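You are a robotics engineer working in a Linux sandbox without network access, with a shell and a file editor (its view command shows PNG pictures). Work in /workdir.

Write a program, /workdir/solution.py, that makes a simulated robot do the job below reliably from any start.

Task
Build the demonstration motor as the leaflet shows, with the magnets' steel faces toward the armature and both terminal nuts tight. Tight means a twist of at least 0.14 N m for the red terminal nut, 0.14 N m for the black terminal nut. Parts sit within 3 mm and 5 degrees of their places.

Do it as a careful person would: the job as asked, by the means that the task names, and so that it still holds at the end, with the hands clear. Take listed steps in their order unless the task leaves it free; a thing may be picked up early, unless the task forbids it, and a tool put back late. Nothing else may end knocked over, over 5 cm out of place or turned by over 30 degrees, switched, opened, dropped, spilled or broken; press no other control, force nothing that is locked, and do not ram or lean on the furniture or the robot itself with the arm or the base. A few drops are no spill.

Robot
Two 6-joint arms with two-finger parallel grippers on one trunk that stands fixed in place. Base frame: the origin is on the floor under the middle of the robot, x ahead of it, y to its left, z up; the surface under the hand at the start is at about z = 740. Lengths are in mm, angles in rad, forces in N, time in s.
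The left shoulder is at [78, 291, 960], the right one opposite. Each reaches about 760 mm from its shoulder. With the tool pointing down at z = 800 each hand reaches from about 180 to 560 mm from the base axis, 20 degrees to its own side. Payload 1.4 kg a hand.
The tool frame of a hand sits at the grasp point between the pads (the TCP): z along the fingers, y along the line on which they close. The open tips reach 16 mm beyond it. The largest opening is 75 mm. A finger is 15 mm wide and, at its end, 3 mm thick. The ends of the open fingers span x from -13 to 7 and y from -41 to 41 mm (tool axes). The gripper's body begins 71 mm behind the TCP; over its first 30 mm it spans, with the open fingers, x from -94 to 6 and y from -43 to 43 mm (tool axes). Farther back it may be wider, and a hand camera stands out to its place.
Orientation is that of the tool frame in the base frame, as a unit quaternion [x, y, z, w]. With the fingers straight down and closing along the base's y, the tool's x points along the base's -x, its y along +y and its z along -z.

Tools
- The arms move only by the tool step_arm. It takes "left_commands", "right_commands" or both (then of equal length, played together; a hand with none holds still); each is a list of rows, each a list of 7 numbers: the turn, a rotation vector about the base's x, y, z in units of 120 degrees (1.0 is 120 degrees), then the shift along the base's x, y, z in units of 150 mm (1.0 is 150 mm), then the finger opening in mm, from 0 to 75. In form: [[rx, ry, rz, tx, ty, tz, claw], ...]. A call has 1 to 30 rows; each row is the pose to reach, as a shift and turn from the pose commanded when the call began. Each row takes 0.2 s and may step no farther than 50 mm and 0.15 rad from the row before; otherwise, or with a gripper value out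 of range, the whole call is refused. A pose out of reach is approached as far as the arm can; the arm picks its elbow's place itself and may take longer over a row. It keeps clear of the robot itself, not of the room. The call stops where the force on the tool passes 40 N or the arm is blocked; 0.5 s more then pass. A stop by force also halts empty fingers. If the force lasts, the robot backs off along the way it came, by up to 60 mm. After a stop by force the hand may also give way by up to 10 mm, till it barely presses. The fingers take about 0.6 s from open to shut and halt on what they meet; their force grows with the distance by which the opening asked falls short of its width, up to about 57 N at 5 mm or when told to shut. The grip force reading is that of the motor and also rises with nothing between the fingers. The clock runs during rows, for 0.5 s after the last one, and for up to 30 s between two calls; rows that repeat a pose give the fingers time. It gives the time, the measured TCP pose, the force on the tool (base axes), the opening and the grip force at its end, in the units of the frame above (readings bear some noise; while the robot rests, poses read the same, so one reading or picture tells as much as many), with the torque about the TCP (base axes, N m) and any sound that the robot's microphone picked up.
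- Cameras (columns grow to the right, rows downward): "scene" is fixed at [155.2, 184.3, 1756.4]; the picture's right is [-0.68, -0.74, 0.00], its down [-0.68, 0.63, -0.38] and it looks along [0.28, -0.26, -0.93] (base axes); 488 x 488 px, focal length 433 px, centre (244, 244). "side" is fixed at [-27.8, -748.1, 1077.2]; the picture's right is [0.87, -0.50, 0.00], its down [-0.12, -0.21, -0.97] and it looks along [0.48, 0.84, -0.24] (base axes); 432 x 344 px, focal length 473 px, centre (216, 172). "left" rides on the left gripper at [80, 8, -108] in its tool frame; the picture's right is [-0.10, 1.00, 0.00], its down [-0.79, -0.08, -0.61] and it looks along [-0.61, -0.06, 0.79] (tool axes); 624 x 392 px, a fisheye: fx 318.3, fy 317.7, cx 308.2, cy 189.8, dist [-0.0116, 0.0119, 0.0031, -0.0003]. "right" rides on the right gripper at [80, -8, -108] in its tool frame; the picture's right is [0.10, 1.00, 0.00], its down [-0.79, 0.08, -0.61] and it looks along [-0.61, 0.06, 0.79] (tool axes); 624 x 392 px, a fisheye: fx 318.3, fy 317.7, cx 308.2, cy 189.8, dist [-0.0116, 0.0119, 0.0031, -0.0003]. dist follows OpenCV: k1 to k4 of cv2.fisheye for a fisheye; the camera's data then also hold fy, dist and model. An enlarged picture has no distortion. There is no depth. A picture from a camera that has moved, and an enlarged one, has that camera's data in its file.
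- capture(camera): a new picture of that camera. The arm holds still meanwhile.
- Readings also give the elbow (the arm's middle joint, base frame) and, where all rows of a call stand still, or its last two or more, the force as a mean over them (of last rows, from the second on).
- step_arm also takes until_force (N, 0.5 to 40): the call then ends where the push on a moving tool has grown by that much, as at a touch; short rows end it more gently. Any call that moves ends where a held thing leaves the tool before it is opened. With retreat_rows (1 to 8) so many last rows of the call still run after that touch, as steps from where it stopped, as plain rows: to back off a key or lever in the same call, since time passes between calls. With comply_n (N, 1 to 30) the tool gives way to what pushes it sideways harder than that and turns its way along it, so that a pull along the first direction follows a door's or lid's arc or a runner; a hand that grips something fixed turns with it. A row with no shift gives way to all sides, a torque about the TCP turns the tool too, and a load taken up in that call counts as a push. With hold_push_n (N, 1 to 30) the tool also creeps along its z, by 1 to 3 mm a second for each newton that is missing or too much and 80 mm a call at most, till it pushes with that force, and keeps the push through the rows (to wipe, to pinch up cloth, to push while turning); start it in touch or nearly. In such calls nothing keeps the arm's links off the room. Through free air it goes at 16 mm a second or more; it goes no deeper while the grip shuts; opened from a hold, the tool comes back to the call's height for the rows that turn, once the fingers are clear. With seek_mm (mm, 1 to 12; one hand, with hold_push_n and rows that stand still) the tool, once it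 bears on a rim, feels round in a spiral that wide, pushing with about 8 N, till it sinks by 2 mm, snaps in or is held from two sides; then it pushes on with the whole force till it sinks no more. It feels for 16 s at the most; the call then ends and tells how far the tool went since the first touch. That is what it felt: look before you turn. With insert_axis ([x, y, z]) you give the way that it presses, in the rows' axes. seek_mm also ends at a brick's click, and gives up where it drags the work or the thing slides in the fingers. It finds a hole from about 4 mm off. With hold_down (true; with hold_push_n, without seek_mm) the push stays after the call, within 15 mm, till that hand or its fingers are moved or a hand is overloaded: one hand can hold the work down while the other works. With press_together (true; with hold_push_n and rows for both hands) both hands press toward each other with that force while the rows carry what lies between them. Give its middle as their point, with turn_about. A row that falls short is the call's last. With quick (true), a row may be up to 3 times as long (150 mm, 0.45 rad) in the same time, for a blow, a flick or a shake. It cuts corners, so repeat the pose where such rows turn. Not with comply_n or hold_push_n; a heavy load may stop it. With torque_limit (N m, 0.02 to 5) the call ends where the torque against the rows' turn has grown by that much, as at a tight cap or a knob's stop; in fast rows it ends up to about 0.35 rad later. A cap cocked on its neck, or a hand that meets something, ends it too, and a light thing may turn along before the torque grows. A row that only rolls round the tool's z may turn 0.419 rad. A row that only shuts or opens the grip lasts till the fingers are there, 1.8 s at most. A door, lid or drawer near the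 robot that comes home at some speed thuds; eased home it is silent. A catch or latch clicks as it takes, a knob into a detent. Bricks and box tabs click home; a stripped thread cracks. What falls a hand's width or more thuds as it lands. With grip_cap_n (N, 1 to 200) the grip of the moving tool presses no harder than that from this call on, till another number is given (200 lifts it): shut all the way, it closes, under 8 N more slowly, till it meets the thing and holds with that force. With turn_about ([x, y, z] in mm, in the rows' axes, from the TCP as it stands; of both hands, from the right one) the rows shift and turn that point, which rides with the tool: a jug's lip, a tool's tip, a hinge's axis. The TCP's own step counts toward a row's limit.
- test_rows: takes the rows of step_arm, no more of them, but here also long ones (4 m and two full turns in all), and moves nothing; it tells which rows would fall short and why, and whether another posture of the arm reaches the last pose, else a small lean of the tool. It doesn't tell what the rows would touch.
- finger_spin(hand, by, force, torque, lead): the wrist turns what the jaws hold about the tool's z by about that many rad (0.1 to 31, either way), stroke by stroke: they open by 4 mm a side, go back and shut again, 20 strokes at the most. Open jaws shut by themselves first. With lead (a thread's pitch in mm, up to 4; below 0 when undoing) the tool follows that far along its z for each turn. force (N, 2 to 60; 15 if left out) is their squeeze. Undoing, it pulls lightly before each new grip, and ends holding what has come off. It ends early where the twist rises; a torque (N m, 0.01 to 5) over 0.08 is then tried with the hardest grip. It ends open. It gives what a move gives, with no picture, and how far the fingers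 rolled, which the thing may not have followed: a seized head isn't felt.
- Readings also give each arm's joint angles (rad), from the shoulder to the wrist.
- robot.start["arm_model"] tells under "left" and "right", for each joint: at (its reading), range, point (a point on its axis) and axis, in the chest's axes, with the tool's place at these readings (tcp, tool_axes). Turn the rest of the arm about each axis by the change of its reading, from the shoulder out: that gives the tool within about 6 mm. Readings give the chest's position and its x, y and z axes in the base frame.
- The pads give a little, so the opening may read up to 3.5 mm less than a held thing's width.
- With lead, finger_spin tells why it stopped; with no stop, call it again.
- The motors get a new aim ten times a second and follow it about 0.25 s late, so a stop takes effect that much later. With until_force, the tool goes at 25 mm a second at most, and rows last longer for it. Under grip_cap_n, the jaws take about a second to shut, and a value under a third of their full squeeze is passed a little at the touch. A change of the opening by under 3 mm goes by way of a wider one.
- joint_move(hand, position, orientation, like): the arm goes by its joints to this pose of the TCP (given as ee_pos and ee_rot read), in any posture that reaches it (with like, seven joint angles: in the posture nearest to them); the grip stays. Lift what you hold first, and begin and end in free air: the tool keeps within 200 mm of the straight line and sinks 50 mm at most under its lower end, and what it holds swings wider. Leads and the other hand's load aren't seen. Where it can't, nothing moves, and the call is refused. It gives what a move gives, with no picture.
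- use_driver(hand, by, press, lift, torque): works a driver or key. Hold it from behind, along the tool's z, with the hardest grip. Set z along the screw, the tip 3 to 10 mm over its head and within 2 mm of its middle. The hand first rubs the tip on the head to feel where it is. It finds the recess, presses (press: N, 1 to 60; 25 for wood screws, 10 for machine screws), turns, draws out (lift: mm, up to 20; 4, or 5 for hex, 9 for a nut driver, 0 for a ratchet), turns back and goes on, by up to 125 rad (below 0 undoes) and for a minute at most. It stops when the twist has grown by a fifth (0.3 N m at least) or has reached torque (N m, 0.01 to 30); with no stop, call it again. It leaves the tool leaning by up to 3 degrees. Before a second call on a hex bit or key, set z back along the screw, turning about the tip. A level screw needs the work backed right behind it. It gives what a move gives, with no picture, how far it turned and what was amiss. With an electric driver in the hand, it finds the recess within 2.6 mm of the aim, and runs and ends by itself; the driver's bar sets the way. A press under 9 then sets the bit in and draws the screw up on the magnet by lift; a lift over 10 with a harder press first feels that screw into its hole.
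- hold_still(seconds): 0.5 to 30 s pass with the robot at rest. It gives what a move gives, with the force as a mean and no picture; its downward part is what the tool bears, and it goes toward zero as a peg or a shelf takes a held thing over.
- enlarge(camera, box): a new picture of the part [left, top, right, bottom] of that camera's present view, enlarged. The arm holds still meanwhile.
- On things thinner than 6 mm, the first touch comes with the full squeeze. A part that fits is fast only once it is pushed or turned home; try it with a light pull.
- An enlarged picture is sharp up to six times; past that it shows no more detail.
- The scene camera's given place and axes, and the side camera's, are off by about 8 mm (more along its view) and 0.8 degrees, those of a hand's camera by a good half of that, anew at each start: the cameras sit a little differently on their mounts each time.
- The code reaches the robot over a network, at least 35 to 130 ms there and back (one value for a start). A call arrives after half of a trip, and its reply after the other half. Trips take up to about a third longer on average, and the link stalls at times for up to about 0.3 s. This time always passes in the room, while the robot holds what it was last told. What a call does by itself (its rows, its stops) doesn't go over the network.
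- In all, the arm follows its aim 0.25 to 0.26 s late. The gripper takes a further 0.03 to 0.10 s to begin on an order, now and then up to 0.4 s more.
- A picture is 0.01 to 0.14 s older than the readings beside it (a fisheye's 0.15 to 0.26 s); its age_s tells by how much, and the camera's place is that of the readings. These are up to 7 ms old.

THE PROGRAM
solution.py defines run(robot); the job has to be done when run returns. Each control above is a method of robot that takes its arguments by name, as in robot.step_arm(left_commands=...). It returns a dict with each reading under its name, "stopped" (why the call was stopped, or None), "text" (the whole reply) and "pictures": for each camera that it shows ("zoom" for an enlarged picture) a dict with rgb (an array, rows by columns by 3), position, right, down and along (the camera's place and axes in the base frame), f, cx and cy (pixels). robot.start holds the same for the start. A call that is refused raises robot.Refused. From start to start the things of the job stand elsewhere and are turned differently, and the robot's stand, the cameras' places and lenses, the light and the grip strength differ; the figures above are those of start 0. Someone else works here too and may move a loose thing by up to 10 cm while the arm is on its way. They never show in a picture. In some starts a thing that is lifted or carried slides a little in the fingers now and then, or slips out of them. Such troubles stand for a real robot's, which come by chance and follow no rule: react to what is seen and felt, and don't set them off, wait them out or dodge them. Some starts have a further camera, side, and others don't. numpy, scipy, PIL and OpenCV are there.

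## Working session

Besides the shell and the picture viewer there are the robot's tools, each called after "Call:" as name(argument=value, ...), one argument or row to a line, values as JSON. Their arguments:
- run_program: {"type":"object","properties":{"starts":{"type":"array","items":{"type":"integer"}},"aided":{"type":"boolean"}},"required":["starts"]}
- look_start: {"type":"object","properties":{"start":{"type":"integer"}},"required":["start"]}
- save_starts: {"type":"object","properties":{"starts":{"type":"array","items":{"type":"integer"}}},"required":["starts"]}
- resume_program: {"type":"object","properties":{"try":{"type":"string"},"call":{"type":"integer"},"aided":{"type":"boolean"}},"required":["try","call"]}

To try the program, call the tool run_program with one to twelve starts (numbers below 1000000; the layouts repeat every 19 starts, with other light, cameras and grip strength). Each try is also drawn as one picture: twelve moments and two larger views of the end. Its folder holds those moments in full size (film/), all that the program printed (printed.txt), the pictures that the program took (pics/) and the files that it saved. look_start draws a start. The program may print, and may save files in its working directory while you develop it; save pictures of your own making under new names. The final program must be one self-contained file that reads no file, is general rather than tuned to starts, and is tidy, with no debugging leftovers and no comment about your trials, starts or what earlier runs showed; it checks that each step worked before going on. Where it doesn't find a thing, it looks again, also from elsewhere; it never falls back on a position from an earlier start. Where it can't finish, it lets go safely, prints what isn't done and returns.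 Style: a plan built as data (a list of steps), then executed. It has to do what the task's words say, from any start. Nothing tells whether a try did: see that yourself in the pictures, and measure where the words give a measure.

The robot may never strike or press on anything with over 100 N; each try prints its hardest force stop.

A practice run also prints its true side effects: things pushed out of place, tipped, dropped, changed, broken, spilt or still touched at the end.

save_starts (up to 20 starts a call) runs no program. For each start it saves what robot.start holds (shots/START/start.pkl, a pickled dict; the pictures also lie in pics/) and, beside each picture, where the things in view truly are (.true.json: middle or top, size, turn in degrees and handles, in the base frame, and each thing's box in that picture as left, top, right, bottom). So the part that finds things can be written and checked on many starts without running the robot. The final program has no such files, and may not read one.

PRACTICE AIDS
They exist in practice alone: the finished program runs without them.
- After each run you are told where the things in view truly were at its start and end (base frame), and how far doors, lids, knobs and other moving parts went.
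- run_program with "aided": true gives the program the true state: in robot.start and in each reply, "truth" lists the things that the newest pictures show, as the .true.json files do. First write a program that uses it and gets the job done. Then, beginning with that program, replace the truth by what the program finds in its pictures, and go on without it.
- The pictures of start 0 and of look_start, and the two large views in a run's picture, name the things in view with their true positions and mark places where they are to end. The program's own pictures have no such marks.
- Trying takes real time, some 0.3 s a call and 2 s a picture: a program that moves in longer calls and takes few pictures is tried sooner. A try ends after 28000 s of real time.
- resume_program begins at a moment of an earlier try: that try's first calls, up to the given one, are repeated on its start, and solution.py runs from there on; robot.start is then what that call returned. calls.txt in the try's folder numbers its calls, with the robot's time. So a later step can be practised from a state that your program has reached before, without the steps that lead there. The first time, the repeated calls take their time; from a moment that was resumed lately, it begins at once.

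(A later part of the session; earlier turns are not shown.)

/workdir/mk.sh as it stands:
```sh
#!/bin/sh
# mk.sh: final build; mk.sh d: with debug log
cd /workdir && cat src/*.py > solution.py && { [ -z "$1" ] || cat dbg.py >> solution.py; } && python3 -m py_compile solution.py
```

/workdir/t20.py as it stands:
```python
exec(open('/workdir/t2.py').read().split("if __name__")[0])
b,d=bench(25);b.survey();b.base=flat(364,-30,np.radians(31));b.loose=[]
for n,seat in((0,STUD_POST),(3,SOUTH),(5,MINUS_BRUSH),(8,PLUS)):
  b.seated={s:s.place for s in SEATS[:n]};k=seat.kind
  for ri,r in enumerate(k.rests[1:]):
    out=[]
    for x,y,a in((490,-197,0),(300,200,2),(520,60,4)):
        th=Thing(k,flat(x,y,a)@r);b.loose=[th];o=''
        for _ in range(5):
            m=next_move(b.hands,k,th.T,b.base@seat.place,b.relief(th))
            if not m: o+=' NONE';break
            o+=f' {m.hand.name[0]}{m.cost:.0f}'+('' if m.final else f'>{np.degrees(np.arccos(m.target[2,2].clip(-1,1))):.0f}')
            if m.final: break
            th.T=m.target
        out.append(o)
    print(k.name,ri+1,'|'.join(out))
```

```bash
cd /workdir && cat src/d_search.py src/d_relief.py; sed -n 1,214p src/c_parts.py
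```

```text
# ----------------------------------------------------------------------------
# Finding things in a picture
# ----------------------------------------------------------------------------

def level_spread(T, across, height, tip_deg, yaw_deg):
    """A covariance for a thing at T that is given along the level and the vertical."""
    return carried(spread((across, across, height), (tip_deg, tip_deg, yaw_deg)), pose(rot=T[:3, :3]))


def free_spread(picture, kind, T, width=1.0):
    """A covariance for a thing at T that may be turned a little any way, and be nearer or farther."""
    sight = unit(apply(inv(T), picture.T[:3, 3]) - kind.heart)
    cov = spread(1.5 * width, 6 * width)
    cov[:3, :3] += (7 * width) ** 2 * np.outer(sight, sight)
    return carried(cov, pose(-kind.heart))


def judged(picture, shape, fit, others):
    """The fit, with its worth: how well edges and colours agree with it."""
    fit.worth = fit.share * paint_match(picture, shape, fit.T, others) * min(1.0, fit.count / 25)
    return fit


def free_fit(picture, kind, T, others):
    """A judged fit of a thing that may lean any way, though not reach into the table."""
    for width in (1.3, 0.5):
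        fit = fit_edges(picture, kind.shape, T, free_spread(picture, kind, T, width), others)
        T = fit.T
    fit = judged(picture, kind.shape, fit, others)
    fit.worth -= 0.02 * max(0.0, TABLE - 3 - apply(T, kind.shape.corners)[:, 2].min())
    return fit


def best_of(fits):
    return max(fits, key=lambda fit: fit.worth, default=Fit(None, None))


def cover(picture, allowed, shape, poses):
    """For many poses: the area that the shape's paints account for in the picture, less the area they don't."""
    C, total = inv(picture.T) @ poses, 0.0
    eye = inv(C)[:, None, :3, 3]
    for paint, (points, normals, area) in shape.skin.items():
        step = 2 if paint == shape.faces[0][2] else 4
        points, normals = points[::step], normals[::step]
        facing = np.maximum((unit(eye - points) * normals).sum(-1), 0)
        uv = picture.project(apply(C, points))
        telling = picture.at(picture.like(paint), uv) * (1 - 0.65 * picture.at(picture.like('table'), uv))
        gain = np.where(picture.at(allowed, uv), telling - 0.4, -0.15)
        total = total + step * area * (facing * picture.shows(uv) * gain).sum(1)
    return total


def spots_of(picture, kind, allowed, count):
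    """The pixels at the middle of patches of the kind's telling paint, about as large as it."""
    scale = picture.f / (picture.T[2, 3] - TABLE) * kind.shape.radius
    shrink = max(1, int(scale / 12))
    small = cv2.resize(picture.like(kind.paint) * (1 - picture.like('table')) * allowed, None,
                       fx=1 / shrink, fy=1 / shrink, interpolation=cv2.INTER_AREA)
    near, far = (cv2.GaussianBlur(small, (0, 0), width * scale / shrink) for width in (0.3, 1.5))
    mass, spots = near - 1.5 * far, []
    while len(spots) < count and mass.max() > 0.025:
        j, i = np.unravel_index(mass.argmax(), mass.shape)
        spots.append((np.array([i, j]) + 0.5) * shrink - 0.5)
        cv2.circle(mass, (int(i), int(j)), int(0.9 * scale / shrink) + 1, 0, -1)
    return spots


def jolted(T, point, steps):
    """T after each of these shifts and turns (along the base's axes) of a point that it carries."""
    centre, moves = apply(T, point), np.tile(np.eye(4), (len(steps), 1, 1))
    moves[:, :3, :3] = turn(steps[:, 3:])
    moves[:, :3, 3] = centre + steps[:, :3] - moves[:, :3, :3] @ centre
    return moves @ T


def climbed(picture, allowed, kind, T, tip, rng):
    """The pose near T that covers the kind's colours best, with its cover; tip is 0 if the thing stays level."""
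    freedom = np.array([kind.shape.radius, kind.shape.radius, 0, tip, tip, 1.3])
    for width in (0.2, 0.12, 0.07, 0.035):
        steps = np.vstack([np.zeros(6), rng.normal(size=(150 if tip else 50, 6)) * width * freedom])
        tries = jolted(T, kind.heart, steps)
        score = cover(picture, allowed, kind.shape, tries)
        T = tries[score.argmax()]
    return score.max(), T


def resting_poses(picture, allowed, kind, spot, floor, rests):
    """Poses of a kind near a pixel that fit its colours: one for each way to lie and each half turn."""
    rng, found = np.random.default_rng(0), []
    for rest in rests:
        heart = apply(rest, kind.heart)
        steps = np.zeros((500, 6))
        steps[:, :2] = picture.on_level(spot, floor + heart[2] + rng.uniform(-0.3, 0.8, 500) * min(heart[2], 30))[:, :2]
        steps[:, :2] += rng.normal(size=(500, 2)) * 0.14 * kind.shape.radius - heart[:2]
        steps[:, 5] = np.linspace(0, 2 * np.pi, 500)
        tries = jolted(lifted(rest, floor), kind.heart, steps)
        found.append(climbed(picture, allowed, kind, tries[cover(picture, allowed, kind.shape, tries).argmax()], 0, rng))
        if not any(np.allclose((rest @ twin @ inv(rest))[:2, :2], -np.eye(2)) for twin in kind.twins):
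            about = jolted(found[-1][1], kind.heart, np.array([[0, 0, 0, 0, 0, np.pi]]))[0]
            found.append(climbed(picture, allowed, kind, about, 0, rng))
    return found


def tumbled_poses(picture, allowed, kind, spot, floor):
    """Poses of a kind near a pixel that fit its colours, turned any way, as when it leans on something."""
    rng, radius = np.random.default_rng(0), kind.shape.radius
    centre = picture.on_level(spot, floor + min(0.6 * radius, 25))[0]
    steps = np.c_[rng.normal(size=(3000, 3)) * [0.12 * radius, 0.12 * radius, 0], Rotation.random(3000, 0).as_rotvec()]
    tries = jolted(pose(centre - kind.heart), kind.heart, steps)
    score, found = cover(picture, allowed, kind.shape, tries), []
    for _ in range(12):
        T = tries[score.argmax()]
        found.append(climbed(picture, allowed, kind, T, 1.3, rng))
        alike = np.einsum('nij,kij->nk', tries[:, :3, :3], (T @ kind.twins)[:, :3, :3]).max(1)
        score[alike > 1 + 2 * np.cos(0.5)] = -np.inf
    return found


def overlap(shape, T, other, place):
    """The share of a shape that lies inside another shape."""
    points, normals, _ = max(shape.skin.values(), key=lambda skin: skin[2] * len(skin[0]))
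    return (other.distance(apply(inv(place) @ T, points - 2 * normals)) < 0).mean()


def fixture_under(kind, T):
    return kind.fixture, flat(T[0, 3], T[1, 3], yaw_of(T))


def is_perched(kind, T):
    return any(T[2, 2] > 0.98 and abs(T[2, 3] - TABLE - P[2, 3]) < 1.9 for P in kind.perch)


def level_fit(picture, kind, T, others):
    """A judged fit of a thing that may be shifted and turned on the level."""
    hiding = others + ([(*fixture_under(kind, T), 0.0)] if is_perched(kind, T) else [])
    cov = level_spread(T, 1.2 + 0.025 * kind.shape.radius, 0.4, 0.3, 4.0)
    return judged(picture, kind.shape, fit_edges(picture, kind.shape, T, cov, hiding), hiding)


def ranked(fits):
    return sorted(fits, key=lambda fit: -fit.worth)


def search(picture, allowed, kind, others, support, count=4):
    """Fits of a kind to the allowed parts of a picture, the best first.

    support(kind, point) gives the height of what it may lie on there, and its poses on a fixture."""
    fits = []
    for spot in spots_of(picture, kind, allowed, count):
        floor, perch = support(kind, picture.on_level(spot, TABLE + DECK)[0])
        rough = resting_poses(picture, allowed, kind, spot, floor, kind.rests + perch)
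        if perch:
            rough = [(score, T) for score, T in rough if T[2, 2] < 0.98 or is_perched(kind, T) == (
                paint_match(picture, *fixture_under(kind, T), [(kind.shape, T, 1.0)]) > 0.35)]
        top = max((score for score, _ in rough), default=0.0)
        for rank, (score, T) in enumerate(sorted(rough, key=lambda item: -item[0])):
            if top > 0 and (T[2, 2] > 0.98 or (rank < 4 and score > 0.45 * top)):
                fits.append(level_fit(picture, kind, T, others))
    rng, width = np.random.default_rng(0), 0.06 * kind.shape.radius
    for step in rng.normal(size=(16, 1, 6)) * [width, width, 0, 0, 0, 0.08]:
        if 0.15 < best_of(fits).worth < 0.6:
            fits.append(level_fit(picture, kind, jolted(best_of(fits).T, kind.heart, step)[0], others))
    return ranked(fits)


def tumbled_search(picture, allowed, kind, others, support, count=2):
    """As search, for a thing that may lean any way."""
    fits = []
    for spot in spots_of(picture, kind, allowed, count):
        floor = support(kind, picture.on_level(spot, TABLE + DECK)[0])[0]
        for score, T in tumbled_poses(picture, allowed, kind, spot, floor):
            if score > 0:
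                fits.append(free_fit(picture, kind, T, others))
    rng = np.random.default_rng(0)
    for k in range(24 * bool(fits)):
        T = ranked(fits)[min(k % 2, len(fits) - 1)].T
        if kind.flips and k % 4 == 2:
            T = T @ kind.flips[k // 4 % len(kind.flips)]
        else:
            T = jolted(T, kind.heart, rng.normal(size=(1, 6)) * [1, 1, 1, 0.25, 0.25, 0.25])[0]
        fits.append(free_fit(picture, kind, T, others))
    return ranked(fits)


def filled(picture, outlines, grow=0):
    """A mask of the picture that holds the convex hull of each set of points."""
    mask = np.zeros(picture.rgb.shape[:2], np.uint8)
    for points in outlines:
        ahead = apply(inv(picture.T), points)
        if (ahead[:, 2] > 5).any():
            uv = np.clip(picture.project(ahead[ahead[:, 2] > 5]), -9000, 9000)
            cv2.fillConvexPoly(mask, cv2.convexHull(np.rint(uv).astype(np.int32)), 1)
    return cv2.dilate(mask, np.ones((2 * grow + 1, 2 * grow + 1), np.uint8)) > 0


def explained(picture, shape, T):
    """The pixels that a shape at T accounts for by their place and colour."""
    grow = int(2.5 * picture.f / np.linalg.norm(picture.T[:3, 3] - T[:3, 3])) + 1
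    mask = False
    for paint in shape.skin:
        outlines = [solid[2] for solid in shape.solids if solid[3] == paint]
        outlines += [points for points, _, own in shape.marks if own == paint]
        mask = mask | (filled(picture, [apply(T, P) for P in outlines], grow) & (picture.like(paint) > 0.1))
    return mask


def hull_of(mask, speck):
    """The convex hull of a mask, without its specks."""
    solid = cv2.morphologyEx(mask.astype(np.uint8), cv2.MORPH_OPEN, np.ones((speck, speck), np.uint8))
    hull = np.zeros_like(solid)
    if solid.any():
        cv2.fillConvexPoly(hull, cv2.convexHull(cv2.findNonZero(solid)), 1)
    return hull > 0


def largest_patch(mask, crack):
    """The largest connected part of a mask, bridging cracks of that width."""
    closed = cv2.morphologyEx(mask.astype(np.uint8), cv2.MORPH_CLOSE, np.ones((crack, crack), np.uint8))
    labels = ndimage.label(closed)[0]
    return mask & (labels == np.bincount(labels[mask], minlength=1).argmax())


def table_map(picture, hidden):
    """From a picture of the whole table: the pixels where parts may be, and the heights of what bounds it."""
    speck = max(3, int(10 * picture.f / (picture.T[2, 3] - TABLE)))
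    top = hull_of(picture.like('table') > 0.6, speck)
    paper = (picture.like('paper') > np.maximum(0.5, picture.like('dark'))) & ~hidden
    leaflet = hull_of(largest_patch(paper & ndimage.minimum_filter(top, 2 * speck + 1), speck), 2 * speck)
    leaflet = hull_of(paper & ndimage.maximum_filter(leaflet, 8 * speck + 1), speck)
    cells = np.moveaxis(np.mgrid[:MAP_SIZE[0], :MAP_SIZE[1]], 0, -1) + MAP_CORNER
    x, y = cells[..., 0], cells[..., 1]
    uv = picture.pixel(np.dstack([x, y, np.full(x.shape, TABLE)]))
    on_top, on_leaflet = (picture.at(mask, uv) & picture.shows(uv) for mask in (top, leaflet))
    foot = np.where(on_leaflet, x, 9999).min(0)
    foot = np.where(foot < foot.min() + 42, ndimage.minimum_filter1d(foot, 41), 9999)
    ground = np.clip(1.75 * (x - foot + 3), 0, 255)
    ground[x < STAND_FRONT] = STAND_HEIGHT
    ground[(y < y[on_top].min(initial=-500)) | (y > y[on_top].max(initial=500))] = 255
    return top & ~leaflet & ~hidden, ground.astype(np.uint8)


# ----------------------------------------------------------------------------
# A height map of the table, for keeping the gripper clear of things
# ----------------------------------------------------------------------------

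MAP_CORNER, MAP_SIZE = np.array([60, -760]), np.array([860, 1420])
STAND_FRONT, STAND_HEIGHT = 140, 150


class Relief:
    def __init__(self, items, ground=None):
        self.height = np.zeros(MAP_SIZE, np.uint8) if ground is None else ground.copy()
        self.widened = {}
        for shape, T in items:
            for normals, offsets, corners, _ in shape.solids:
                self.stamp(normals @ T[:3, :3].T, offsets + normals @ T[:3, :3].T @ T[:3, 3] + 0.4, apply(T, corners))

    def stamp(self, normals, offsets, corners):
        low = np.clip(corners[:, :2].min(0) - MAP_CORNER - 1, 0, MAP_SIZE).astype(int)
        high = np.clip(corners[:, :2].max(0) - MAP_CORNER + 2, 0, MAP_SIZE).astype(int)
        cells = np.moveaxis(np.mgrid[low[0]:high[0], low[1]:high[1]], 0, -1) + MAP_CORNER
        rise = np.where(np.abs(normals[:, 2]) < 1e-4, 1e-4, normals[:, 2])
        z = (offsets - cells @ normals[:, :2].T) / rise
        top, bottom = z[..., rise > 0].min(-1), z[..., rise < 0].max(-1)
        patch = self.height[low[0]:high[0], low[1]:high[1]]
        np.maximum(patch, np.where(top > bottom, np.clip(top - TABLE, 0, 255), 0).astype(np.uint8), out=patch)

    def under(self, points, margin):
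        """The highest thing within the margin round each point, as a height in the base frame."""
        if margin not in self.widened:
            disc = cv2.getStructuringElement(cv2.MORPH_ELLIPSE, (2 * margin + 1, 2 * margin + 1))
            self.widened[margin] = cv2.dilate(self.height, disc)
        i, j = (np.clip(points[..., k] - MAP_CORNER[k] + 0.5, 0, MAP_SIZE[k] - 1).astype(int) for k in (0, 1))
        return TABLE + self.widened[margin][i, j]

    def clearance(self, points, margin):
        return (points[..., 2] - self.under(points, margin)).min(-1)


# ----------------------------------------------------------------------------
# The kit and the gripper, in mm
# ----------------------------------------------------------------------------

DECK = 22.0
BASE_HALF = (95, 70)


def base_shape():
    s = Shape(0.1).prism(rounded(*BASE_HALF, 6), 2, DECK, 'wood')
    for k, magnet, terminal in ((1, 'blue', 'black'), (-1, 'red', 'red')):
        s.mark(oblong(k * 64 - 4.3, k * 64 + 4.3, -9.3, 9.3), DECK, 'hole')
        s.mark(oblong(-40.4, -3.6, k * 32 - 8.4, k * 32 + 8.4), DECK, 'hole')
        s.mark(oblong(25.25, 42.75, k * 31.85 - 23.8, k * 31.85 + 23.8), DECK)
        s.mark(ring(9, 32, -22, k * 55), DECK, magnet).mark(ring(9, 32, 62, k * 55), DECK, terminal)
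        s.prism(ring(2.4, 16, 34, k * 46), DECK, DECK + 19.5, 'brass')
    return s.finish()


def post_shape():
    s = Shape().box(-3.95, 3.95, -13, 13, 12, 43.3, 'brass').box(-3.95, 3.95, -9, 9, 0, 12, 'brass')
    horn = np.array([[2.85, 43.3], [13, 43.3], [13, 54], [4.85, 54], [2.85, 51]])
    for k in (1, -1):
        s.prism(horn * [k, 1], -3.95, 3.95, 'brass', ALONG_X)
    return s.finish()


def armature_shape():
    s = Shape()
    for x0, x1, r0, r1, paint in ((-78, 78, 2.5, 2.5, 'steel'), (-37, -7, 20, 20, 'iron'),
                                  (-45, -37, 12.5, 18.5, 'copper'), (-7, 1, 18.5, 12.5, 'copper'),
                                  (1, 23, 5, 5, 'brown'), (23, 45, 8, 8, 'copper'),
                                  (55, 59, 5.3, 5.3, 'brass'), (-59, -55, 5.3, 5.3, 'brass')):
        s.prism(ring(r0, 24), x0, x1, paint, ALONG_X, ring(r1, 24))
    return s.finish()


# Half the outline of the letter on top of each magnet; the other half is this one turned about.
LETTERS = {'red': [(-4.3, 5.1), (-4.3, -5.1), (-2.5, -5.1), (-2.45, 2.55), (1.8, -5.1)],
           'blue': [(-2.3, 5), (-3.9, 3.5), (-3.8, 1), (-2.4, -0.2), (1.4, -1.3), (2.2, -2.6), (1.3, -3.5),
                    (-0.7, -3.6), (-2.6, -2.3), (-4.2, -2.6), (-3.1, -4.5), (-1, -5.2)]}


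def magnet_shape(paint):
    s = Shape(0.3).box(-17.8, 17.8, -7.7, 6.1, 9, 59.9, paint).box(-17.8, 17.8, -7.7, 7.9, 0.1, 9, paint)
    s.seam([(-17.8, 6.1), (-17.8, -7.7), (17.8, -7.7), (17.8, 6.1)], 9)
    s.mark(np.vstack([LETTERS[paint], np.negative(LETTERS[paint])]) - [0.15, 0.9], 60)
    return s.box(-17.9, 17.9, 6.1, 8, 9, 59.9, 'steel').finish()


def holder_shape():
    s = Shape().prism(rounded(8, 23, 2), 0, 13, 'brown').mark(ring(2.86, 24, 0, -14.1), 13, 'hole')
    return s.box(-5.5, 5.5, 22, 23, 13, 44, 'copper').box(-5.5, 5.5, 5, 22, 13, 13.7, 'copper').finish()


def nut_shape(paint):
    s = Shape().prism(ring(9.8), 4, 14, paint).prism(ring(6.6), 0, 4, paint)
    return s.mark(ring(2.87, 24), 14, 'hole').mark(ring(2.87, 24), 0, 'hole', -1.0).finish()


def rack_shape():
    """The piece of the rack round one post."""
    return Shape().box(-30, 30, -22.5, 22.5, 0, 16, 'dark').finish()


def plate_shape():
    s = Shape().box(-45, 45, -20, 20, 0, 3, 'dark')
    return s.prism(ring(2.2, 12, -21), 3, 12, 'dark').prism(ring(2.2, 12, 21), 3, 12, 'dark').finish()


def cradle_shape():
    s = Shape().prism(rounded(80, 30, 2), 0, 3, 'dark')
    for x in (-64, 64):
        s.box(x - 4, x + 4, -13, 13, 3, 31.5, 'dark')
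        s.box(x - 4, x + 4, -13, -2.85, 31.5, 42, 'dark').box(x - 4, x + 4, 2.85, 13, 31.5, 42, 'dark')
    return s.finish()


# Sections of a finger: z, how far back it reaches in x, and how thick it is.
FINGER = np.array([(16, -1, 2.7), (13, -5, 3.4), (8, -11.5, 4.2), (0, -20.5, 5.7), (-12, -31, 7.9),
                   (-21, -39, 11.8), (-31, -47.5, 16), (-40, -60.5, 19.8), (-51, -92, 24)])


def finger_shape(side):
    levels = [np.array([(back, 0, z), (6.2, 0, z), (6.2, side * thick, z), (back, side * 0.6 * thick, z)])
              for z, back, thick in FINGER]
    s = Shape()
    for low, high in zip(levels, levels[1:]):
        s.solid(low, high, 'dark', 'none')
    return s.box(-95, 8, *sorted((0, side * 24)), -75, -51, 'dark', 'none').finish()


CAMERA = np.array([80.0, 0.0, -108.0])
FINGERS = {side: finger_shape(side) for side in (1, -1)}
PALM = Shape().box(-95, 8, -46, 46, -100, -60, 'dark', 'none').finish()


def gripper_points():
    """Points all over the gripper, and how each shifts with half the grip's width and half the opening."""
    points, inner = [], []
    for z in (16, 13, 9, 4, -2, -8, -15, -23, -32, -41, -51):
        back, thick = (np.interp(-z, -FINGER[:, 0], FINGER[:, k]) for k in (1, 2))
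        for x in np.linspace(back, 6.2, int((6.2 - back) / (5 + 0.15 * (16 - z))) + 2):
            for side in (1, -1):
                points += [(x, 0, z), (x, side * thick, z)]
                inner += [(side, 0), (0, side)]
    body = [(x, y, -60) for x in np.linspace(-95, 8, 7) for y in np.linspace(-46, 46, 7)]
    body += [(x, y, z) for x in (-97, 10) for y in (-50, 0, 50) for z in (-85, -110)]
    body += [(x, y, z) for x in (65, 81, 97) for y in (-22, 0, 22) for z in (-103, -135)]
    body += [(x, y, z) for x, y in ring(40, 8, -44) for z in (-140, -175, -210)]
    return np.array(points + body, float), np.array(inner + [(0, 0)] * len(body), float)


GRIPPER, GRIPPER_SHIFT = gripper_points()


def gripper(width, opening):
    """Points on all that the fingers sweep from that opening to that width."""
    return GRIPPER + np.outer(GRIPPER_SHIFT @ [width / 2, opening / 2], [0, 1, 0])


def tipped(x_deg, y_deg):
    return pose(rot=turn((0, np.radians(y_deg), 0)) @ turn((np.radians(x_deg), 0, 0)))


ACROSS = {'x': turn((0, 0, np.pi / 2)), 'y': np.eye(3), 'z': turn((np.pi / 2, 0, 0))}


def grips(point, across, width, cost=0.0, leans=range(-180, 180, 15), yaws=(0, np.pi), pad=(-1, 0, 10)):
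    """Tool poses, in a part's frame, that close across one of its axes with a point of the pads on a point of it."""
    rots = [ACROSS[across] @ tool_rot(yaw, np.radians(lean)) for yaw in yaws for lean in leans]
    return [(pose(point - rot @ pad, rot), width, cost) for rot in rots]


class Kind:
    """A sort of thing: its shape, its telling paint, ways to grip it, turns that change nothing and ways it can lie.

    flips are the axes about which half a turn changes it but little; perch is its fixture, and its height there."""

    def __init__(self, name, shape, paint, ways=(), twins=(np.eye(4),), rests=((0, 0),), flips='', perch=None):
        self.name, self.shape, self.paint, self.twins = name, shape, paint, np.array(twins)
        self.heart = shape.skin[paint][0].mean(0)
        self.tools = np.array([self.twins @ G for G, _, _ in ways])
        self.widths = np.array([width for _, width, _ in ways], float)
        self.costs = np.array([cost for _, _, cost in ways])
        self.rests = [lifted(T, -apply(T, shape.corners)[:, 2].min()) for T in (tipped(*r) for r in rests)]
        self.flips = [pose(shape.middle) @ turns_about(axis, 2)[1] @ pose(-shape.middle) for axis in flips]
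        self.fixture, self.perch = (None, []) if perch is None else (perch[0], [pose((0, 0, perch[1]))])


def turns_about(axis, count):
    return [pose(rot=turn(np.eye(3)['xyz'.index(axis)] * 2 * np.pi * k / count)) for k in range(count)]


def magnet_kind(paint):
    ways = grips((0, 0, 42), 'x', 35.6) + grips((0, 0, 42), 'y', 16, 0.2)
    for y in (-4, 4):
        ways += grips((0, y, 44), 'x', 35.6, 0.6) + grips((0, y, 16), 'x', 35.6, 2.0)
    ways += grips((0, 0, 16), 'y', 16, 2.0) + grips((0, 0, 30), 'z', 59.8, 3.0)
    return Kind(f'{paint} magnet', magnet_shape(paint), paint, ways,
                rests=((0, 0), (90, 0), (-90, 0), (0, 90), (0, -90)), flips='xyz')


def nut_kind(paint):
    ways = grips((0, 0, 9.5), 'y', 19.6, leans=(0,), yaws=(0,), pad=(0, 0, 10))
    for z, cost in ((9.5, 0.1), (12.0, 0.5), (5.0, 1.5)):
        ways += grips((0, 0, z), 'y', 19.6, cost, [a for a in range(-175, 180, 10) if abs(a) > 10], (0,))
    for z, lean in ((11.0, 38), (11.0, 52), (5.0, 128)):
        ways += grips((0, 0, z), 'y', 19.6, 2.0, (lean, -lean), (0,), pad=(0.5, 0, 11.5))
    return Kind(f'{paint} nut', nut_shape(paint), paint, ways, turns_about('z', 24), ((0, 0), (90, 0), (180, 0)), 'x')


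def holder_kind():
    ways = grips((0, 0, 11), 'y', 46, 0.5)
    for y in (-12, -3, 6):
        ways += grips((0, y, 11), 'x', 16, 0.02 * abs(y + 3)) + grips((0, y, 13.5), 'x', 16, 0.7, range(-45, 50, 15))
    for x in (-3, 3):
        ways += grips((x, 0, 8), 'y', 46, 1.0) + grips((x, -6, 6.5), 'z', 13, 3.0)
    return Kind('brush holder', holder_shape(), 'brown', ways,
                rests=((0, 0), (0, 90), (0, -90), (-90, 0), (-214.6, 0)))


def post_kind():
    ways = grips((0, 0, 33), 'x', 7.9, yaws=(0,)) + grips((0, 0, 17), 'x', 7.9, 2.0, yaws=(0,))
    for x in (0, -4, 4, -6.5, 6.5):
        ways += grips((x, 0, 33), 'y', 26, 0.3 + 0.18 * abs(x), yaws=(0,))
    for x in (0, -4, 4):
        ways += grips((x, 0, 27), 'z', 54, 3.0)
    return Kind('post', post_shape(), 'brass', ways, turns_about('z', 2), ((0, 0), (0, 90), (90, 0)), 'x',
                (rack_shape(), 4.0))


def armature_kind():
    ways = []
    for z, cost in ((-3, 0.0), (0, 2.0), (3, 5.0)):
        ways += grips((-18, 0, z), 'y', 40, cost, range(-45, 50, 15))
    return Kind('armature', armature_shape(), 'copper', ways, turns_about('x', 36), perch=(cradle_shape(), 34.0))


def base_kind():
    """The base is pinched between its two magnet pockets, or between one of them and its edge."""
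    ways = []
    for x, y, width, cost in ((-18, 0, 47.2, 0.0), (-22, 55.2, 29.6, 0.4), (-22, -55.2, 29.6, 0.4)):
        ways += grips((x, y, DECK + 0.5), 'y', width, cost, range(-15, 35, 15))
    return Kind('base', base_shape(), 'wood', ways)


BASE = base_kind()
ARMATURE, POST, HOLDER = armature_kind(), post_kind(), holder_kind()
MAGNETS = RED_MAGNET, BLUE_MAGNET = magnet_kind('red'), magnet_kind('blue')
NUTS = RED_NUT, BLACK_NUT = nut_kind('red'), nut_kind('black')
PLATE = Kind('plate', plate_shape(), 'dark', twins=turns_about('z', 2))
```

```bash
cd /workdir && ./mk.sh d && time python3 t2.py 20 30 2>&1 | tail -20; cat lg.sh; cat dbg.py
```

```text
20 basee 90/24 | platee /87 | armate 70/17 | postt 81,80/24 | red mt 72/64 | blue t 81/49 | brushr 86,70/53 | red nt 88/52 | blackt 86/52 9 4 9
30 basee 84/26 | platee /83 | armate 68/36 | postt 86,76/42 | red mt 73/40 | blue t 70/56 | brushr 82,78/37 | red nt 85/46 | blackt 93/64 9 4 10
#!/bin/sh
# lg.sh RUN FROM TO [all]
f=$(ls -d /workdir/runs/$1*|tail -1)/log.txt
if [ -z "$4" ]; then grep -v "^  held\|^  base\|calib" $f; else cat $f; fi | sed -n "$2,$3p" | sed 's/array//g; s/  */ /g; s/\[ /[/g; s/ \]/]/g' | cut -c1-200


import pickle as _pk, time as _tm, sys as _sys
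from PIL import Image as _Im
np.set_printoptions(precision=1, suppress=True, linewidth=170)
_DEG=np.array([1,1,1,57.3,57.3,57.3]);_S=dict(n=0,last=None,calls=0,t=0,fits=[])
def _save(pic,fits,tag):
    im=pic.rgb.clip(0,255).astype(np.uint8).copy()
    for sh,T,oth in fits:
        for u in seen_edges(pic,sh,T,oth,700)[1]: im[int(round(u[1])),int(round(u[0]))]=(0,255,255)
    cv2.putText(im,f"{_S['n']} {tag}",(5,20),0,.7,(255,255,0),2);_Im.fromarray(im).save(f"v{_S['n']:03d}.jpg",quality=88);_S['n']+=1;return _S['n']-1
_judged=judged
def judged(pic,sh,fit,oth):
    r=_judged(pic,sh,fit,oth);_S['fits'].append((pic,sh,fit,oth));return r
def _best(sh):
    f=[x for x in _S['fits'] if x[1] is sh];return max(f,key=lambda x:x[2].worth) if f else None
def _wrap(cls,name,after=None,before=None):
    f=getattr(cls,name)
    def g(s,*a,**k):
        c=before(s,*a,**k) if before else None
        try: r=f(s,*a,**k)
        except Trouble as e:
            if after: after(s,c,'TROUBLE',*a,**k)
            raise
        if after: after(s,c,r,*a,**k)
        return r
    setattr(cls,name,g)
def _clr(*a,**k): _S['fits']=[]
def _show(sh,tag,extra=''):
    b=_best(sh)
    if b: print(f"  {tag} v{_save(b[0],[(sh,b[2].T,b[3])],tag)} w{b[2].worth:.2f} s{b[2].share:.2f} n{b[2].count} {extra}")
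_read=Hand.read
def _rd(s,reply): _S['t']=reply.get('time',0);_S['calls']+=1;s.reply=reply;return _read(s,reply)
Hand.read=_rd
_wrap(Job,'learn_from_base',lambda s,c,r,h,b:_show(BASE.shape,'calib '+h.name),_clr)
_wrap(Bench,'sight_base',lambda s,c,r,*a,**k:_show(BASE.shape,'base',None if r is None else gap(c,r)*_DEG),lambda s,*a,**k:(_clr(),s.base)[1])
_wrap(Bench,'sight_part',lambda s,c,r,h,t:_show(t.kind.shape,'part',None if r is None else (r[:3,3],gap(c,r)*_DEG)),lambda s,h,t:(_clr(),t.T)[1])
_wrap(Bench,'sight_seat',lambda s,c,r,h,seat:_show(seat.kind.shape,'seat',r if r is None or isinstance(r,str) else (seat.kind.name[:5],gap(seat.place,r)*_DEG,seat.holds(r),[round(x[2].worth,2) for x in _S['fits'] if x[1] is seat.kind.shape])),_clr)
_wrap(Load,'refit',lambda s,c,r,*a:_show(s.kind.shape,'held',f"{gap(c,s.grip)*_DEG} op{s.hand.opening} "+' '.join(f'{x[2].share:.2f}' for x in _S['fits'])),lambda s,*a:(_clr(),s.grip)[1])
_wrap(Job,'see_nut',lambda s,c,r,h,seat:_show(seat.kind.shape,'nut',f"{r} tool {h.tool[:3,3]} z{s.bench.seated.get(seat,seat.place)[2,3]-seat.place[2,3]:.1f}"),_clr)
def _sv(s,c,r,*a):
    if isinstance(r,str): return
    print(f"  survey v{_save(r[0],[(sh,T,[]) for sh,T in s.items()],'survey')} c{_S['call']} base",None if s.base is None else (s.base[:2,3],round(np.degrees(yaw_of(s.base)))),[f"{t.kind.name[:3]}{t.kind.name[-1]} {t.T[0,3]:.0f},{t.T[1,3]:.0f}"+('' if t.T[2,2]>.9 else ' lying') for t in s.loose],'wanted',[k.name for k in s.wanted()])
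_wrap(Bench,'survey',_sv)
_wrap(Job,'take',lambda s,c,r,t,ch:None if isinstance(r,str) else print(f" took {t.kind.name} {r.hand.name} z{(t.T@r.grip)[:3,2]} w{r.width} op{r.hand.opening} cost{r.cost:.1f} final {r.final} slack{gap(r.grip,s.load.grip)*_DEG} t{_S['t']:.0f}"))
_wrap(Hand,'descend',lambda s,c,r,T,*a,**k:np.linalg.norm((s.tool-lifted(T,a[0][-1]))[:3,3])>2.8 and print('  down err',(s.tool-lifted(T,a[0][-1]))[:3,3]))
_wrap(Job,'slide_base',None,lambda s,m:print(' drag',m.hand.name,m.width,m.target[:2,3],round(np.degrees(yaw_of(m.target)))))
_wrap(Job,'put_down',None,lambda s,*a,**k:print(' put_down'))
def _pl(s,c,r,*a,**k):
    fr=_sys._getframe(2)
    if fr.f_code.co_name=='feel': fr=fr.f_back
    if fr.f_code.co_name=='offer' and not isinstance(r,str):
        L=fr.f_locals;D=inv(L['base'])@L['load'].T@inv(L['place']);m=L['seat'].mouth
        print(f"   ins lean{np.degrees(L['lean'][:2])} at{(apply(D,m)-m)[:2]} rot{turn_of(D[:3,:3])*57.3} sunk{L['sunk']():.1f}")
    if fr.f_code.co_name=='twist': print(f"   tw {fr.f_locals['angle']:.2f} Mz {s.moment[2]:.2f} yaw {np.degrees(yaw_of(s.tool@np.diag([1,-1,-1,1]))):.1f} {s.tool[:3,3]} op{s.opening}")
    if fr.f_code.co_name=='tighten': print(f"   st{fr.f_locals['stroke']} {r} Mz{s.moment[2]:.2f} op{s.opening} {s.tool[:3,3]-fr.f_locals['centre']} turned {sum(fr.f_locals['turned']):.1f}")
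_wrap(Job,'offer',lambda s,c,r,seat,p,lean:print(f"  OFFER {seat.kind.name} {np.degrees(lean[:2])} {r}"))
_wrap(Hand,'bend',_pl);_wrap(Hand,'follow',_pl)
_perform=perform
def perform(job,name,*a):
    print(f"== {name} c{_S.get('call')} t{_S['t']:.0f} cpu{_tm.process_time():.0f}");return _perform(job,name,*a)
_print=print
_LOG=open('log.txt','w')
def print(*a):
    _print(*a,file=_LOG,flush=True)
    if not str(a[0]).startswith((' ','==')): _print(*a)

_init=Job.__init__
def _ji(s,robot):
    global JOB;JOB=s;rec=open('replies.pkl','wb');_pk.dump(dict(robot.start),rec)
    class P:
        start=robot.start
        def __getattr__(p,name):
            def call(**k):
                try: r=getattr(robot,name)(**k)
                except robot.Refused as e: _pk.dump((name,str(e)),rec);rec.flush();raise
                _pk.dump((name,dict(r,pictures={c:dict(d,rgb=None) for c,d in r.get('pictures',{}).items()})),rec);rec.flush();_S['call']=_S.get('call',0)+1
                if name=='test_rows' and 'every row is in reach' not in r['text']: print('  test_rows',len(list(k.values())[0]),r['text'][r['text'].find('('):][:130].replace('\n',' '))
                if r.get('stopped'): print('  STOP',r['stopped'][:150])
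                if 'sound' in r['text'] or 'heard' in r['text']: print('  SOUND',[l for l in r['text'].split('\n') if 'sound' in l or 'heard' in l])
                return r
            return call
    _init(s,P())
Job.__init__=_ji
def _tr(s,c,r,T,*a,**k):
    e=(s.reading-s.aim)[:3,3]
    if np.linalg.norm(e)>9: print('  travel lag',e)
_wrap(Hand,'travel',_tr)
def _fp(s,c,r,pic,al,kinds,*a,**k):
    if pic.T[2,3]<1400: print(f"  sweep v{_save(pic,[(sh,T,[]) for sh,T in s.items()],'sweep')} c{_S['call']} wanted",[k.name for k in s.wanted()])
_wrap(Bench,'find_parts',_fp)
_wrap(Job,'push_free',None,lambda s,t:print(' push_free',t.kind.name))

_SH={id(k.shape):k.name for k in (BASE,ARMATURE,POST,HOLDER,*MAGNETS,*NUTS,PLATE)};_SH.update({id(POST.fixture):'rack',id(ARMATURE.fixture):'cradle',id(PALM):'palm',id(FINGERS[1]):'f1',id(FINGERS[-1]):'f-1'})
_fe=fit_edges;_DUMP=open('fits.pkl','wb')
def fit_edges(pic,sh,start,cov,oth=(),centre=None):
    r=_fe(pic,sh,start,cov,oth,centre);f=_sys._getframe(1)
    while f.f_code.co_name in('fitted','close_fit','<genexpr>','<listcomp>'): f=f.f_back
    if f.f_code.co_name=='refit': r.worth=r.share+(cov[3,3]+cov[4,4]+cov[5,5]<.005)*(1+len(_S['fits']));_S['fits'].append((pic,sh,r,oth))
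    if f.f_code.co_name not in('level_fit','free_fit'):
        _pk.dump(dict(who=f.f_code.co_name,key=(round(pic.f,1),*np.round(pic.centre+.5,1),*np.round(pic.told[:3,3],1)),T=pic.T,sh=_SH[id(sh)],start=start,cov=cov,oth=[(_SH[id(a)],b,c) for a,b,c in oth],out=r.T,share=r.share,v=_S['n']),_DUMP);_DUMP.flush()
    return r
real	0m19.661s
user	0m32.196s
sys	0m0.509s
```

```bash
cd /workdir && time python3 t6.py 20 27 2>&1 | tail -30; time python3 t20.py 2>&1 | tail -30
```

```text
20 base 482,-54,-1 cost 2022.6 t5 -> r 340,-60,19 [] | l0.2 l0.0 l0.0 l1.2 r1.2 r0.4 r0.4 r0.4(arc r6 0.4) r0.4(arc r6 0.4) t5
27 base 413,-43,81 cost 2020.0 t4 -> r 340,-30,41 [] | l0.0 l0.0 l0.0 r1.9 r1.2 r2.0 l3.3> r0.4 r0.4(arc r6 0.4) r2.8(arc r6 0.4) t6
post 1  r18>90 l9>0 r0| l9>0 r0| l17>90 l9>0 r0
post 2  r2| l2| l12>90 l2
blue magnet 1  r5>0 r1| l5>0 r1| l12>90 l5>0 r1
blue magnet 2  r8>90 l2| l7>90 l2| l8>90 l2
blue magnet 3  r10>90 l5>0 r1| l5>0 r1| r6>0 r1
blue magnet 4  r5>0 r1| l5>0 r1| l10>90 r5>0 r1
brush holder 1  r15>90 r5>0 r0| l20>90 l15>90 l6>0 r1| l15>90 l6>0 r1
brush holder 2  r15>90 r5>0 r0| l20>90 r15>90 r5>0 r0| l15>90 l6>0 r0
brush holder 3  r9>90 r5| l9>90 r5| l10>90 r5
brush holder 4  NONE| NONE| NONE
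red nut 1  r2| l3| l7>0 r0
red nut 2  r11>90 r2| r11>90 r2| r11>90 r2
real	0m13.935s
user	0m13.088s
sys	0m0.487s

real	1m13.683s
user	1m16.729s
sys	0m0.256s
```

```bash
cd /workdir && ./lg.sh 033_start53 1 400 | grep -v "   st\|   tw\|   ins" | cut -c1-180 | head -120
```

```text
 survey v0 c13 base (([537.8, -61.6]), -131) ['arme 583,308', 'post 463,323', 'post 463,263', 'redt 663,-320', 'blut 356,48', 'brur 489,102', 'brur 557,141', 'redt 535,-252', 'blat
 survey v9 c50 base (([544.9, -45.8]), -130) ['arme 582,328', 'post 463,280', 'post 462,340', 'redt 676,-303', 'blut 360,61', 'brur 560,159', 'brur 492,118', 'redt 546,-238', 'blat
== set the base within reach c50 t106 cpu67
 part v10 w0.61 s0.77 n304 (([358.9, 57.9, 740.6]), ([-2.7, 0.6, 0.8, 0.4, 0.3, -0.2]))
 took blue magnet left z[0. -0. -1.] w35.6 op35.7 cost0.0 final False slack[-0.9 0.5 0.3 0.4 -0.3 -0.2] t146
 put_down
 down err [0.4 -0.6 3.2]
 drag right 47.2 [340. 0.] -70
== stand a post in the slot by the studs c80 t200 cpu81
 part v15 w0.65 s0.67 n149 (([462.3, 281.4, 743.9]), ([-1.1, -0.9, -0. , -0. , 0.3, -0.1]))
 took post left z[0. 0. -1.] w7.9 op7.6 cost0.1 final True slack[-0.3 0.5 0.1 0.2 0.4 -0.1] t232
 ins lean[0. 0.] at[0. 0.2] rot[0.1 0.2 0.4] sunk4.9
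 ins lean[0. 0.] at[-0.4 0.7] rot[0. 0.2 0.1] sunk11.9
 OFFER post [0. 0.] True
 seat v22 w0.60 s0.62 n159 ('post', ([-0.1, -0.4, -0.2, -0.9, 0.2, 0.1]), True, [np.float64(0.6), np.float64(0.6), np.float64(0.59), np.float64(0.4), np.float64(0.53)])
== stand a post in the other slot c105 t254 cpu84
 part v23 w0.76 s0.77 n124 (([460.7, 343.4, 744.3]), ([-3.2, -0.7, 0.4, 0.1, 0.3, -0.]))
 took post left z[0. 0. -1.] w7.9 op7.9 cost0.0 final True slack[0.3 0.4 0.7 -0.1 0.2 -0.] t271
 ins lean[0. 0.] at[0.6 0.1] rot[0.2 -0. -0.1] sunk5.3
 ins lean[0. 0.] at[0.2 0.2] rot[0.4 -0.2 -0.2] sunk12.5
 OFFER post [0. 0.] True
 seat v30 w0.65 s0.67 n166 ('post', ([0.2, -0. , -0.2, -0.1, -0.1, 0.2]), True, [np.float64(0.63), np.float64(0.65), np.float64(0.62), np.float64(0.42), np.float64(0.53)])
== lay the armature in the posts c127 t293 cpu86
 part v31 w0.56 s0.65 n402 (([581.4, 333.2, 773.]), ([-4.9, -0.9, -1. , -0. , 0.6, 0.5]))
 took armature left z[0.2 0. -1.] w40.0 op39.2 cost0.0 final True slack[1.7 0.4 1.7 0. -0.3 -0.1] t318
 STOP stopped in row 9 (left hand): the held thing left the tool; the commanded pose is now the measured one
lay the armature in the posts: stopped in row 9 (left hand): the held thing left the tool; the commanded pose is now the measured one
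 survey v33 c152 base (([354.2, 4.3]), -72) ['redt 676,-303', 'brur 560,159', 'brur 492,118', 'redt 546,-238', 'blat 550,-349', 'blut 340,149', 'arme 500,219'] wanted []
 part v34 w0.17 s0.31 n360 None
lay the armature in the posts: the armature is not where it was
 survey v35 c169 base (([354.2, 4.3]), -72) ['redt 676,-303', 'brur 560,159', 'brur 492,118', 'redt 546,-238', 'blat 550,-349', 'blut 340,149', 'arme 505,225 lying'] wanted []
 part v36 w0.64 s0.70 n335 (([502.8, 224.5, 759.8]), ([0.2, -4.1, 0.9, -0. , -0.4, 0.4]))
 part v37 w0.62 s0.69 n332 (([502.9, 225.4, 757.7]), ([-0.9, 1.6, -1.2, 0. , 0.3, 0.]))
 STOP stopped in row 6 (left hand): the held thing left the tool; the commanded pose is now the measured one
lay the armature in the posts: stopped in row 6 (left hand): the held thing left the tool; the commanded pose is now the measured one
 survey v38 c194 base (([354.2, 4.3]), -72) ['redt 676,-303', 'brur 560,159', 'brur 492,118', 'redt 546,-238', 'blat 550,-349', 'blut 339,149', 'arme 501,223 lying'] wanted []
 part v39 w0.52 s0.59 n373 (([500.6, 223.5, 758.4]), ([-0.7, -1. , 1.3, 0. , -0.4, -0.5]))
 took armature left z[-0.1 0. -1.] w40.0 op39.3 cost1.4 final True slack[-0.3 0.4 0.8 0. -0.5 -0.2] t458
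 travel lag [-2.7 1.1 -9.8]
 ins lean[0. 0.] at[-0.4 -0.1] rot[0.1 -0.2 0.1] sunk4.6
 ins lean[0. 0.] at[-1. 0.6] rot[-0.2 -0. 0.2] sunk11.6
 OFFER armature [0. 0.] True
 seat v46 w0.51 s0.58 n419 ('armat', ([-1.1, -0.2, 0.1, -0.1, -0.1, 0.1]), True, [np.float64(0.51), np.float64(0.51), np.float64(0.51), np.float64(0.35)])
== stand the blue magnet at S c216 t480 cpu139
 part v47 w0.75 s0.84 n240 (([339. , 149.1, 740.3]), ([-0.4, -0.3, 0.5, 0.2, -0. , -0.3]))
 took blue magnet left z[-0. 0.3 -1.] w35.6 op35.7 cost0.6 final True slack[-0.1 0.3 1.5 0.1 -0.1 -0.1] t495
 ins lean[-5. 7.] at[0.4 -0.2] rot[-0.9 -0.9 0.6] sunk8.9
 ins lean[-5. 7.] at[0. 0.4] rot[-0.7 -0.6 0.3] sunk10.2
 OFFER blue magnet [-5. 7.] True
 seat v54 w0.84 s0.91 n186 ('blue ', ([-0. , 0.1, -0.3, 0.4, -0. , 0.4]), True, [np.float64(0.84), np.float64(0.83), np.float64(0.83), np.float64(0.83), np.float64(0.45), np.float6
== stand the red magnet at N c238 t522 cpu142
 part v55 w0.74 s0.84 n301 (([674.5, -303.4, 739.7]), ([1. , -1.4, -0.2, -0.1, -0.1, 0.4]))
 took red magnet right z[0.7 -0.3 -0.7] w35.6 op35.6 cost2.3 final True slack[1.5 0. 0.9 -0.2 -0.4 0.1] t543
 travel lag [-2.6 -5. -9.1]
 down err [-7. 7.9 18.6]
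 STOP stopped in row 2 (right hand): the force on the tool passed its limit at 59 N (the readings are from after the stop) (hand on the robot's body); the c
 OFFER red magnet [0. 0.] TROUBLE
stand the red magnet at N: stopped in row 2 (right hand): the force on the tool passed its limit at 59 N (the readings are from after the stop) (hand on the robot's body); the comm
 put_down
 travel lag [12.8 5.8 1.2]
 survey v63 c279 base (([354.2, 4.3]), -72) ['brur 560,159', 'brur 492,118', 'redt 546,-238', 'blat 550,-349', 'redt 508,9'] wanted []
 travel lag [10.9 3.1 1.3]
 part v64 w0.85 s0.91 n308 (([508.7, 8.3, 739.8]), ([0.3, -0.6, -0. , -0.3, -0.1, -0.6]))
 down err [14.8 14.4 24.5]
stand the red magnet at N: the fingers did not close on the red magnet as they should
 travel lag [13.1 5.4 1.]
 survey v65 c300 base (([354.2, 4.3]), -72) ['brur 560,159', 'brur 492,118', 'redt 546,-238', 'blat 550,-349', 'redt 509,8'] wanted []
 part v66 w0.70 s0.74 n308 (([508.6, 8.7, 739.4]), ([-0. , 0.2, -0.4, 0. , 0. , -0.2]))
 took red magnet left z[-0. -0.5 -0.9] w35.6 op35.7 cost4.0 final False slack[-1.5 0.5 -0.6 -0.4 0.1 0.4] t643
 put_down
 down err [-0.5 0.7 3.4]
 part v69 w0.67 s0.88 n239 (([307.4, 164.2, 740.7]), ([-2.6, -0.8, 0.8, 0.2, 0.1, -1.]))
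 took red magnet left z[0. 0.3 -1.] w35.6 op35.7 cost0.6 final True slack[-0.5 0.5 1.1 -0.1 0.3 0.4] t671
 ins lean[5. -7.] at[0.7 4.3] rot[2.3 0.2 -0.6] sunk1.1
 ins lean[5. -7.] at[1.1 3.4] rot[1.7 -0.3 -0.5] sunk0.8
 OFFER red magnet [5. -7.] False
 ins lean[-5. -7.] at[0.2 1.] rot[0.6 -0.6 0.1] sunk5.4
 ins lean[-5. -7.] at[0.1 -0.9] rot[0.2 0.4 -0.3] sunk10.0
 OFFER red magnet [-5. -7.] True
 seat v78 w0.72 s0.95 n164 ('red m', ([0.2, -0.2, 0. , 0.6, 0.2, -0.4]), True, [np.float64(0.72), np.float64(0.72), np.float64(0.71), np.float64(0.68), np.float64(0.31), np.float64
== put a brush holder on the minus stud c346 t717 cpu160
 part v79 w0.80 s0.81 n242 (([493.1, 119.6, 740.5]), ([1.4, -0.6, 0.4, 0. , 0.1, 0.4]))
 took brush holder left z[-0. -0. -1.] w16.0 op14.7 cost1.1 final True slack[-2.3 0.3 -1.9 -0.2 0.1 0.5] t737
 down err [0.5 0.4 2.8]
 ins lean[-7. 7.] at[0.2 -0.5] rot[0.1 0.3 0.1] sunk11.1
 ins lean[-7. 7.] at[0.7 -0.5] rot[-0.1 0.5 -0.2] sunk22.2
 OFFER brush holder [-7. 7.] True
 seat v86 w0.75 s0.82 n123 ('brush', ([-0.3, 0.1, -0.2, -0.4, -0.1, -0.7]), True, [np.float64(0.75), np.float64(0.74), np.float64(0.74), np.float64(0.32)])
== put a brush holder on the plus stud c368 t762 cpu163
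 part v87 w0.80 s0.83 n254 (([560. , 162.4, 739.1]), ([-1.9, -2.7, -0.8, -0.3, 0.1, 0.2]))
 took brush holder left z[0.2 -0.2 -1.] w16.0 op14.9 cost3.1 final False slack[0.6 0.3 -0.6 -0.4 -0.1 -0.] t780
 put_down
 down err [-0.5 -0.2 3.3]
 part v90 w0.76 s0.81 n240 (([279.9, 359.4, 743.2]), ([0.4, 0.5, 3.2, -0.7, 0.1, -0.6]))
 took brush holder left z[-0. 0. -1.] w16.0 op14.8 cost0.4 final True slack[-1.1 0.4 0.2 -0. 0.7 0.3] t813
 ins lean[0. -10.] at[0.4 0.4] rot[-0.1 0.2 -0.1] sunk8.3
 ins lean[0. -10.] at[1.1 -1.8] rot[0. -0.2 -0.5] sunk22.0
 OFFER brush holder [0. -10.] True
 seat v97 w0.64 s0.69 n139 ('brush', ([0.3, -0.6, -0. , -0.2, -0.3, 0.4]), True, [np.float64(0.64), np.float64(0.63), np.float64(0.64), np.float64(0.28)])
== screw the black nut tight on the minus stud c409 t846 cpu168
 travel lag [10.3 3.4 2.9]
 part v98 w0.72 s0.75 n82 (([551.1, -349.4, 740.2]), ([0.3, -1.2, 0.3, 0.1, 0. , 0.1]))
 took black nut right z[-0. -0. -1.] w19.6 op18.5 cost0.4 final True slack[-0.8 0.1 -0.3 0. -3.3 -0.] t876
 travel lag [11.9 4.4 -2.6]
 down err [2.8 -0.3 -5.1]
 ins lean[12. 0.] at[-3.9 2.2] rot[0.3 0.7 -0.2] sunk2.9
 ins lean[12. 0.] at[-1.8 12.9] rot[0.1 -3.2 -1.8] sunk0.0
 ins lean[12. 0.] at[-2.8 15.] rot[0.8 -3. -2.] sunk0.0
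 OFFER black nut [12. 0.] False
 down err [1.5 -0.7 -5.]
 ins lean[8.5 8.5] at[0. -0.8] rot[1.3 0.7 -0.4] sunk3.4
 ins lean[8.5 8.5] at[0. 1.9] rot[-2.2 -3.8 -1.3] sunk6.9
 OFFER black nut [8.5 8.5] True
 seat v107 w0.75 s0.77 n83 ('black', ([-0.5, 0.1, -0.3, -0.2, 0.3, -0.1]), True, [np.float64(0.75), np.float64(0.71), np.float64(0.72), np.float64(0.71), np.float64(0.29)])
 travel lag [7.7 4.1 -5.7]
 nut v110 w0.74 s0.80 n82 [412.6 -12.5 791.3] tool [419.1 -6.9 830.9] z0.0
 nut v112 w0.73 s0.77 n82 [411.6 -12.1 791.4] tool [413.2 -12.6 793.3] z-0.0
 st0 True Mz-0.01 op18.7 [1.2 0.3 -0.3] turned 0.0
 st1 True Mz0.01 op19.4 [1.4 -0. -2.] turned 1.3
 st2 True Mz0.06 op19.1 [-0.4 2.2 -1.9] turned 2.6
```

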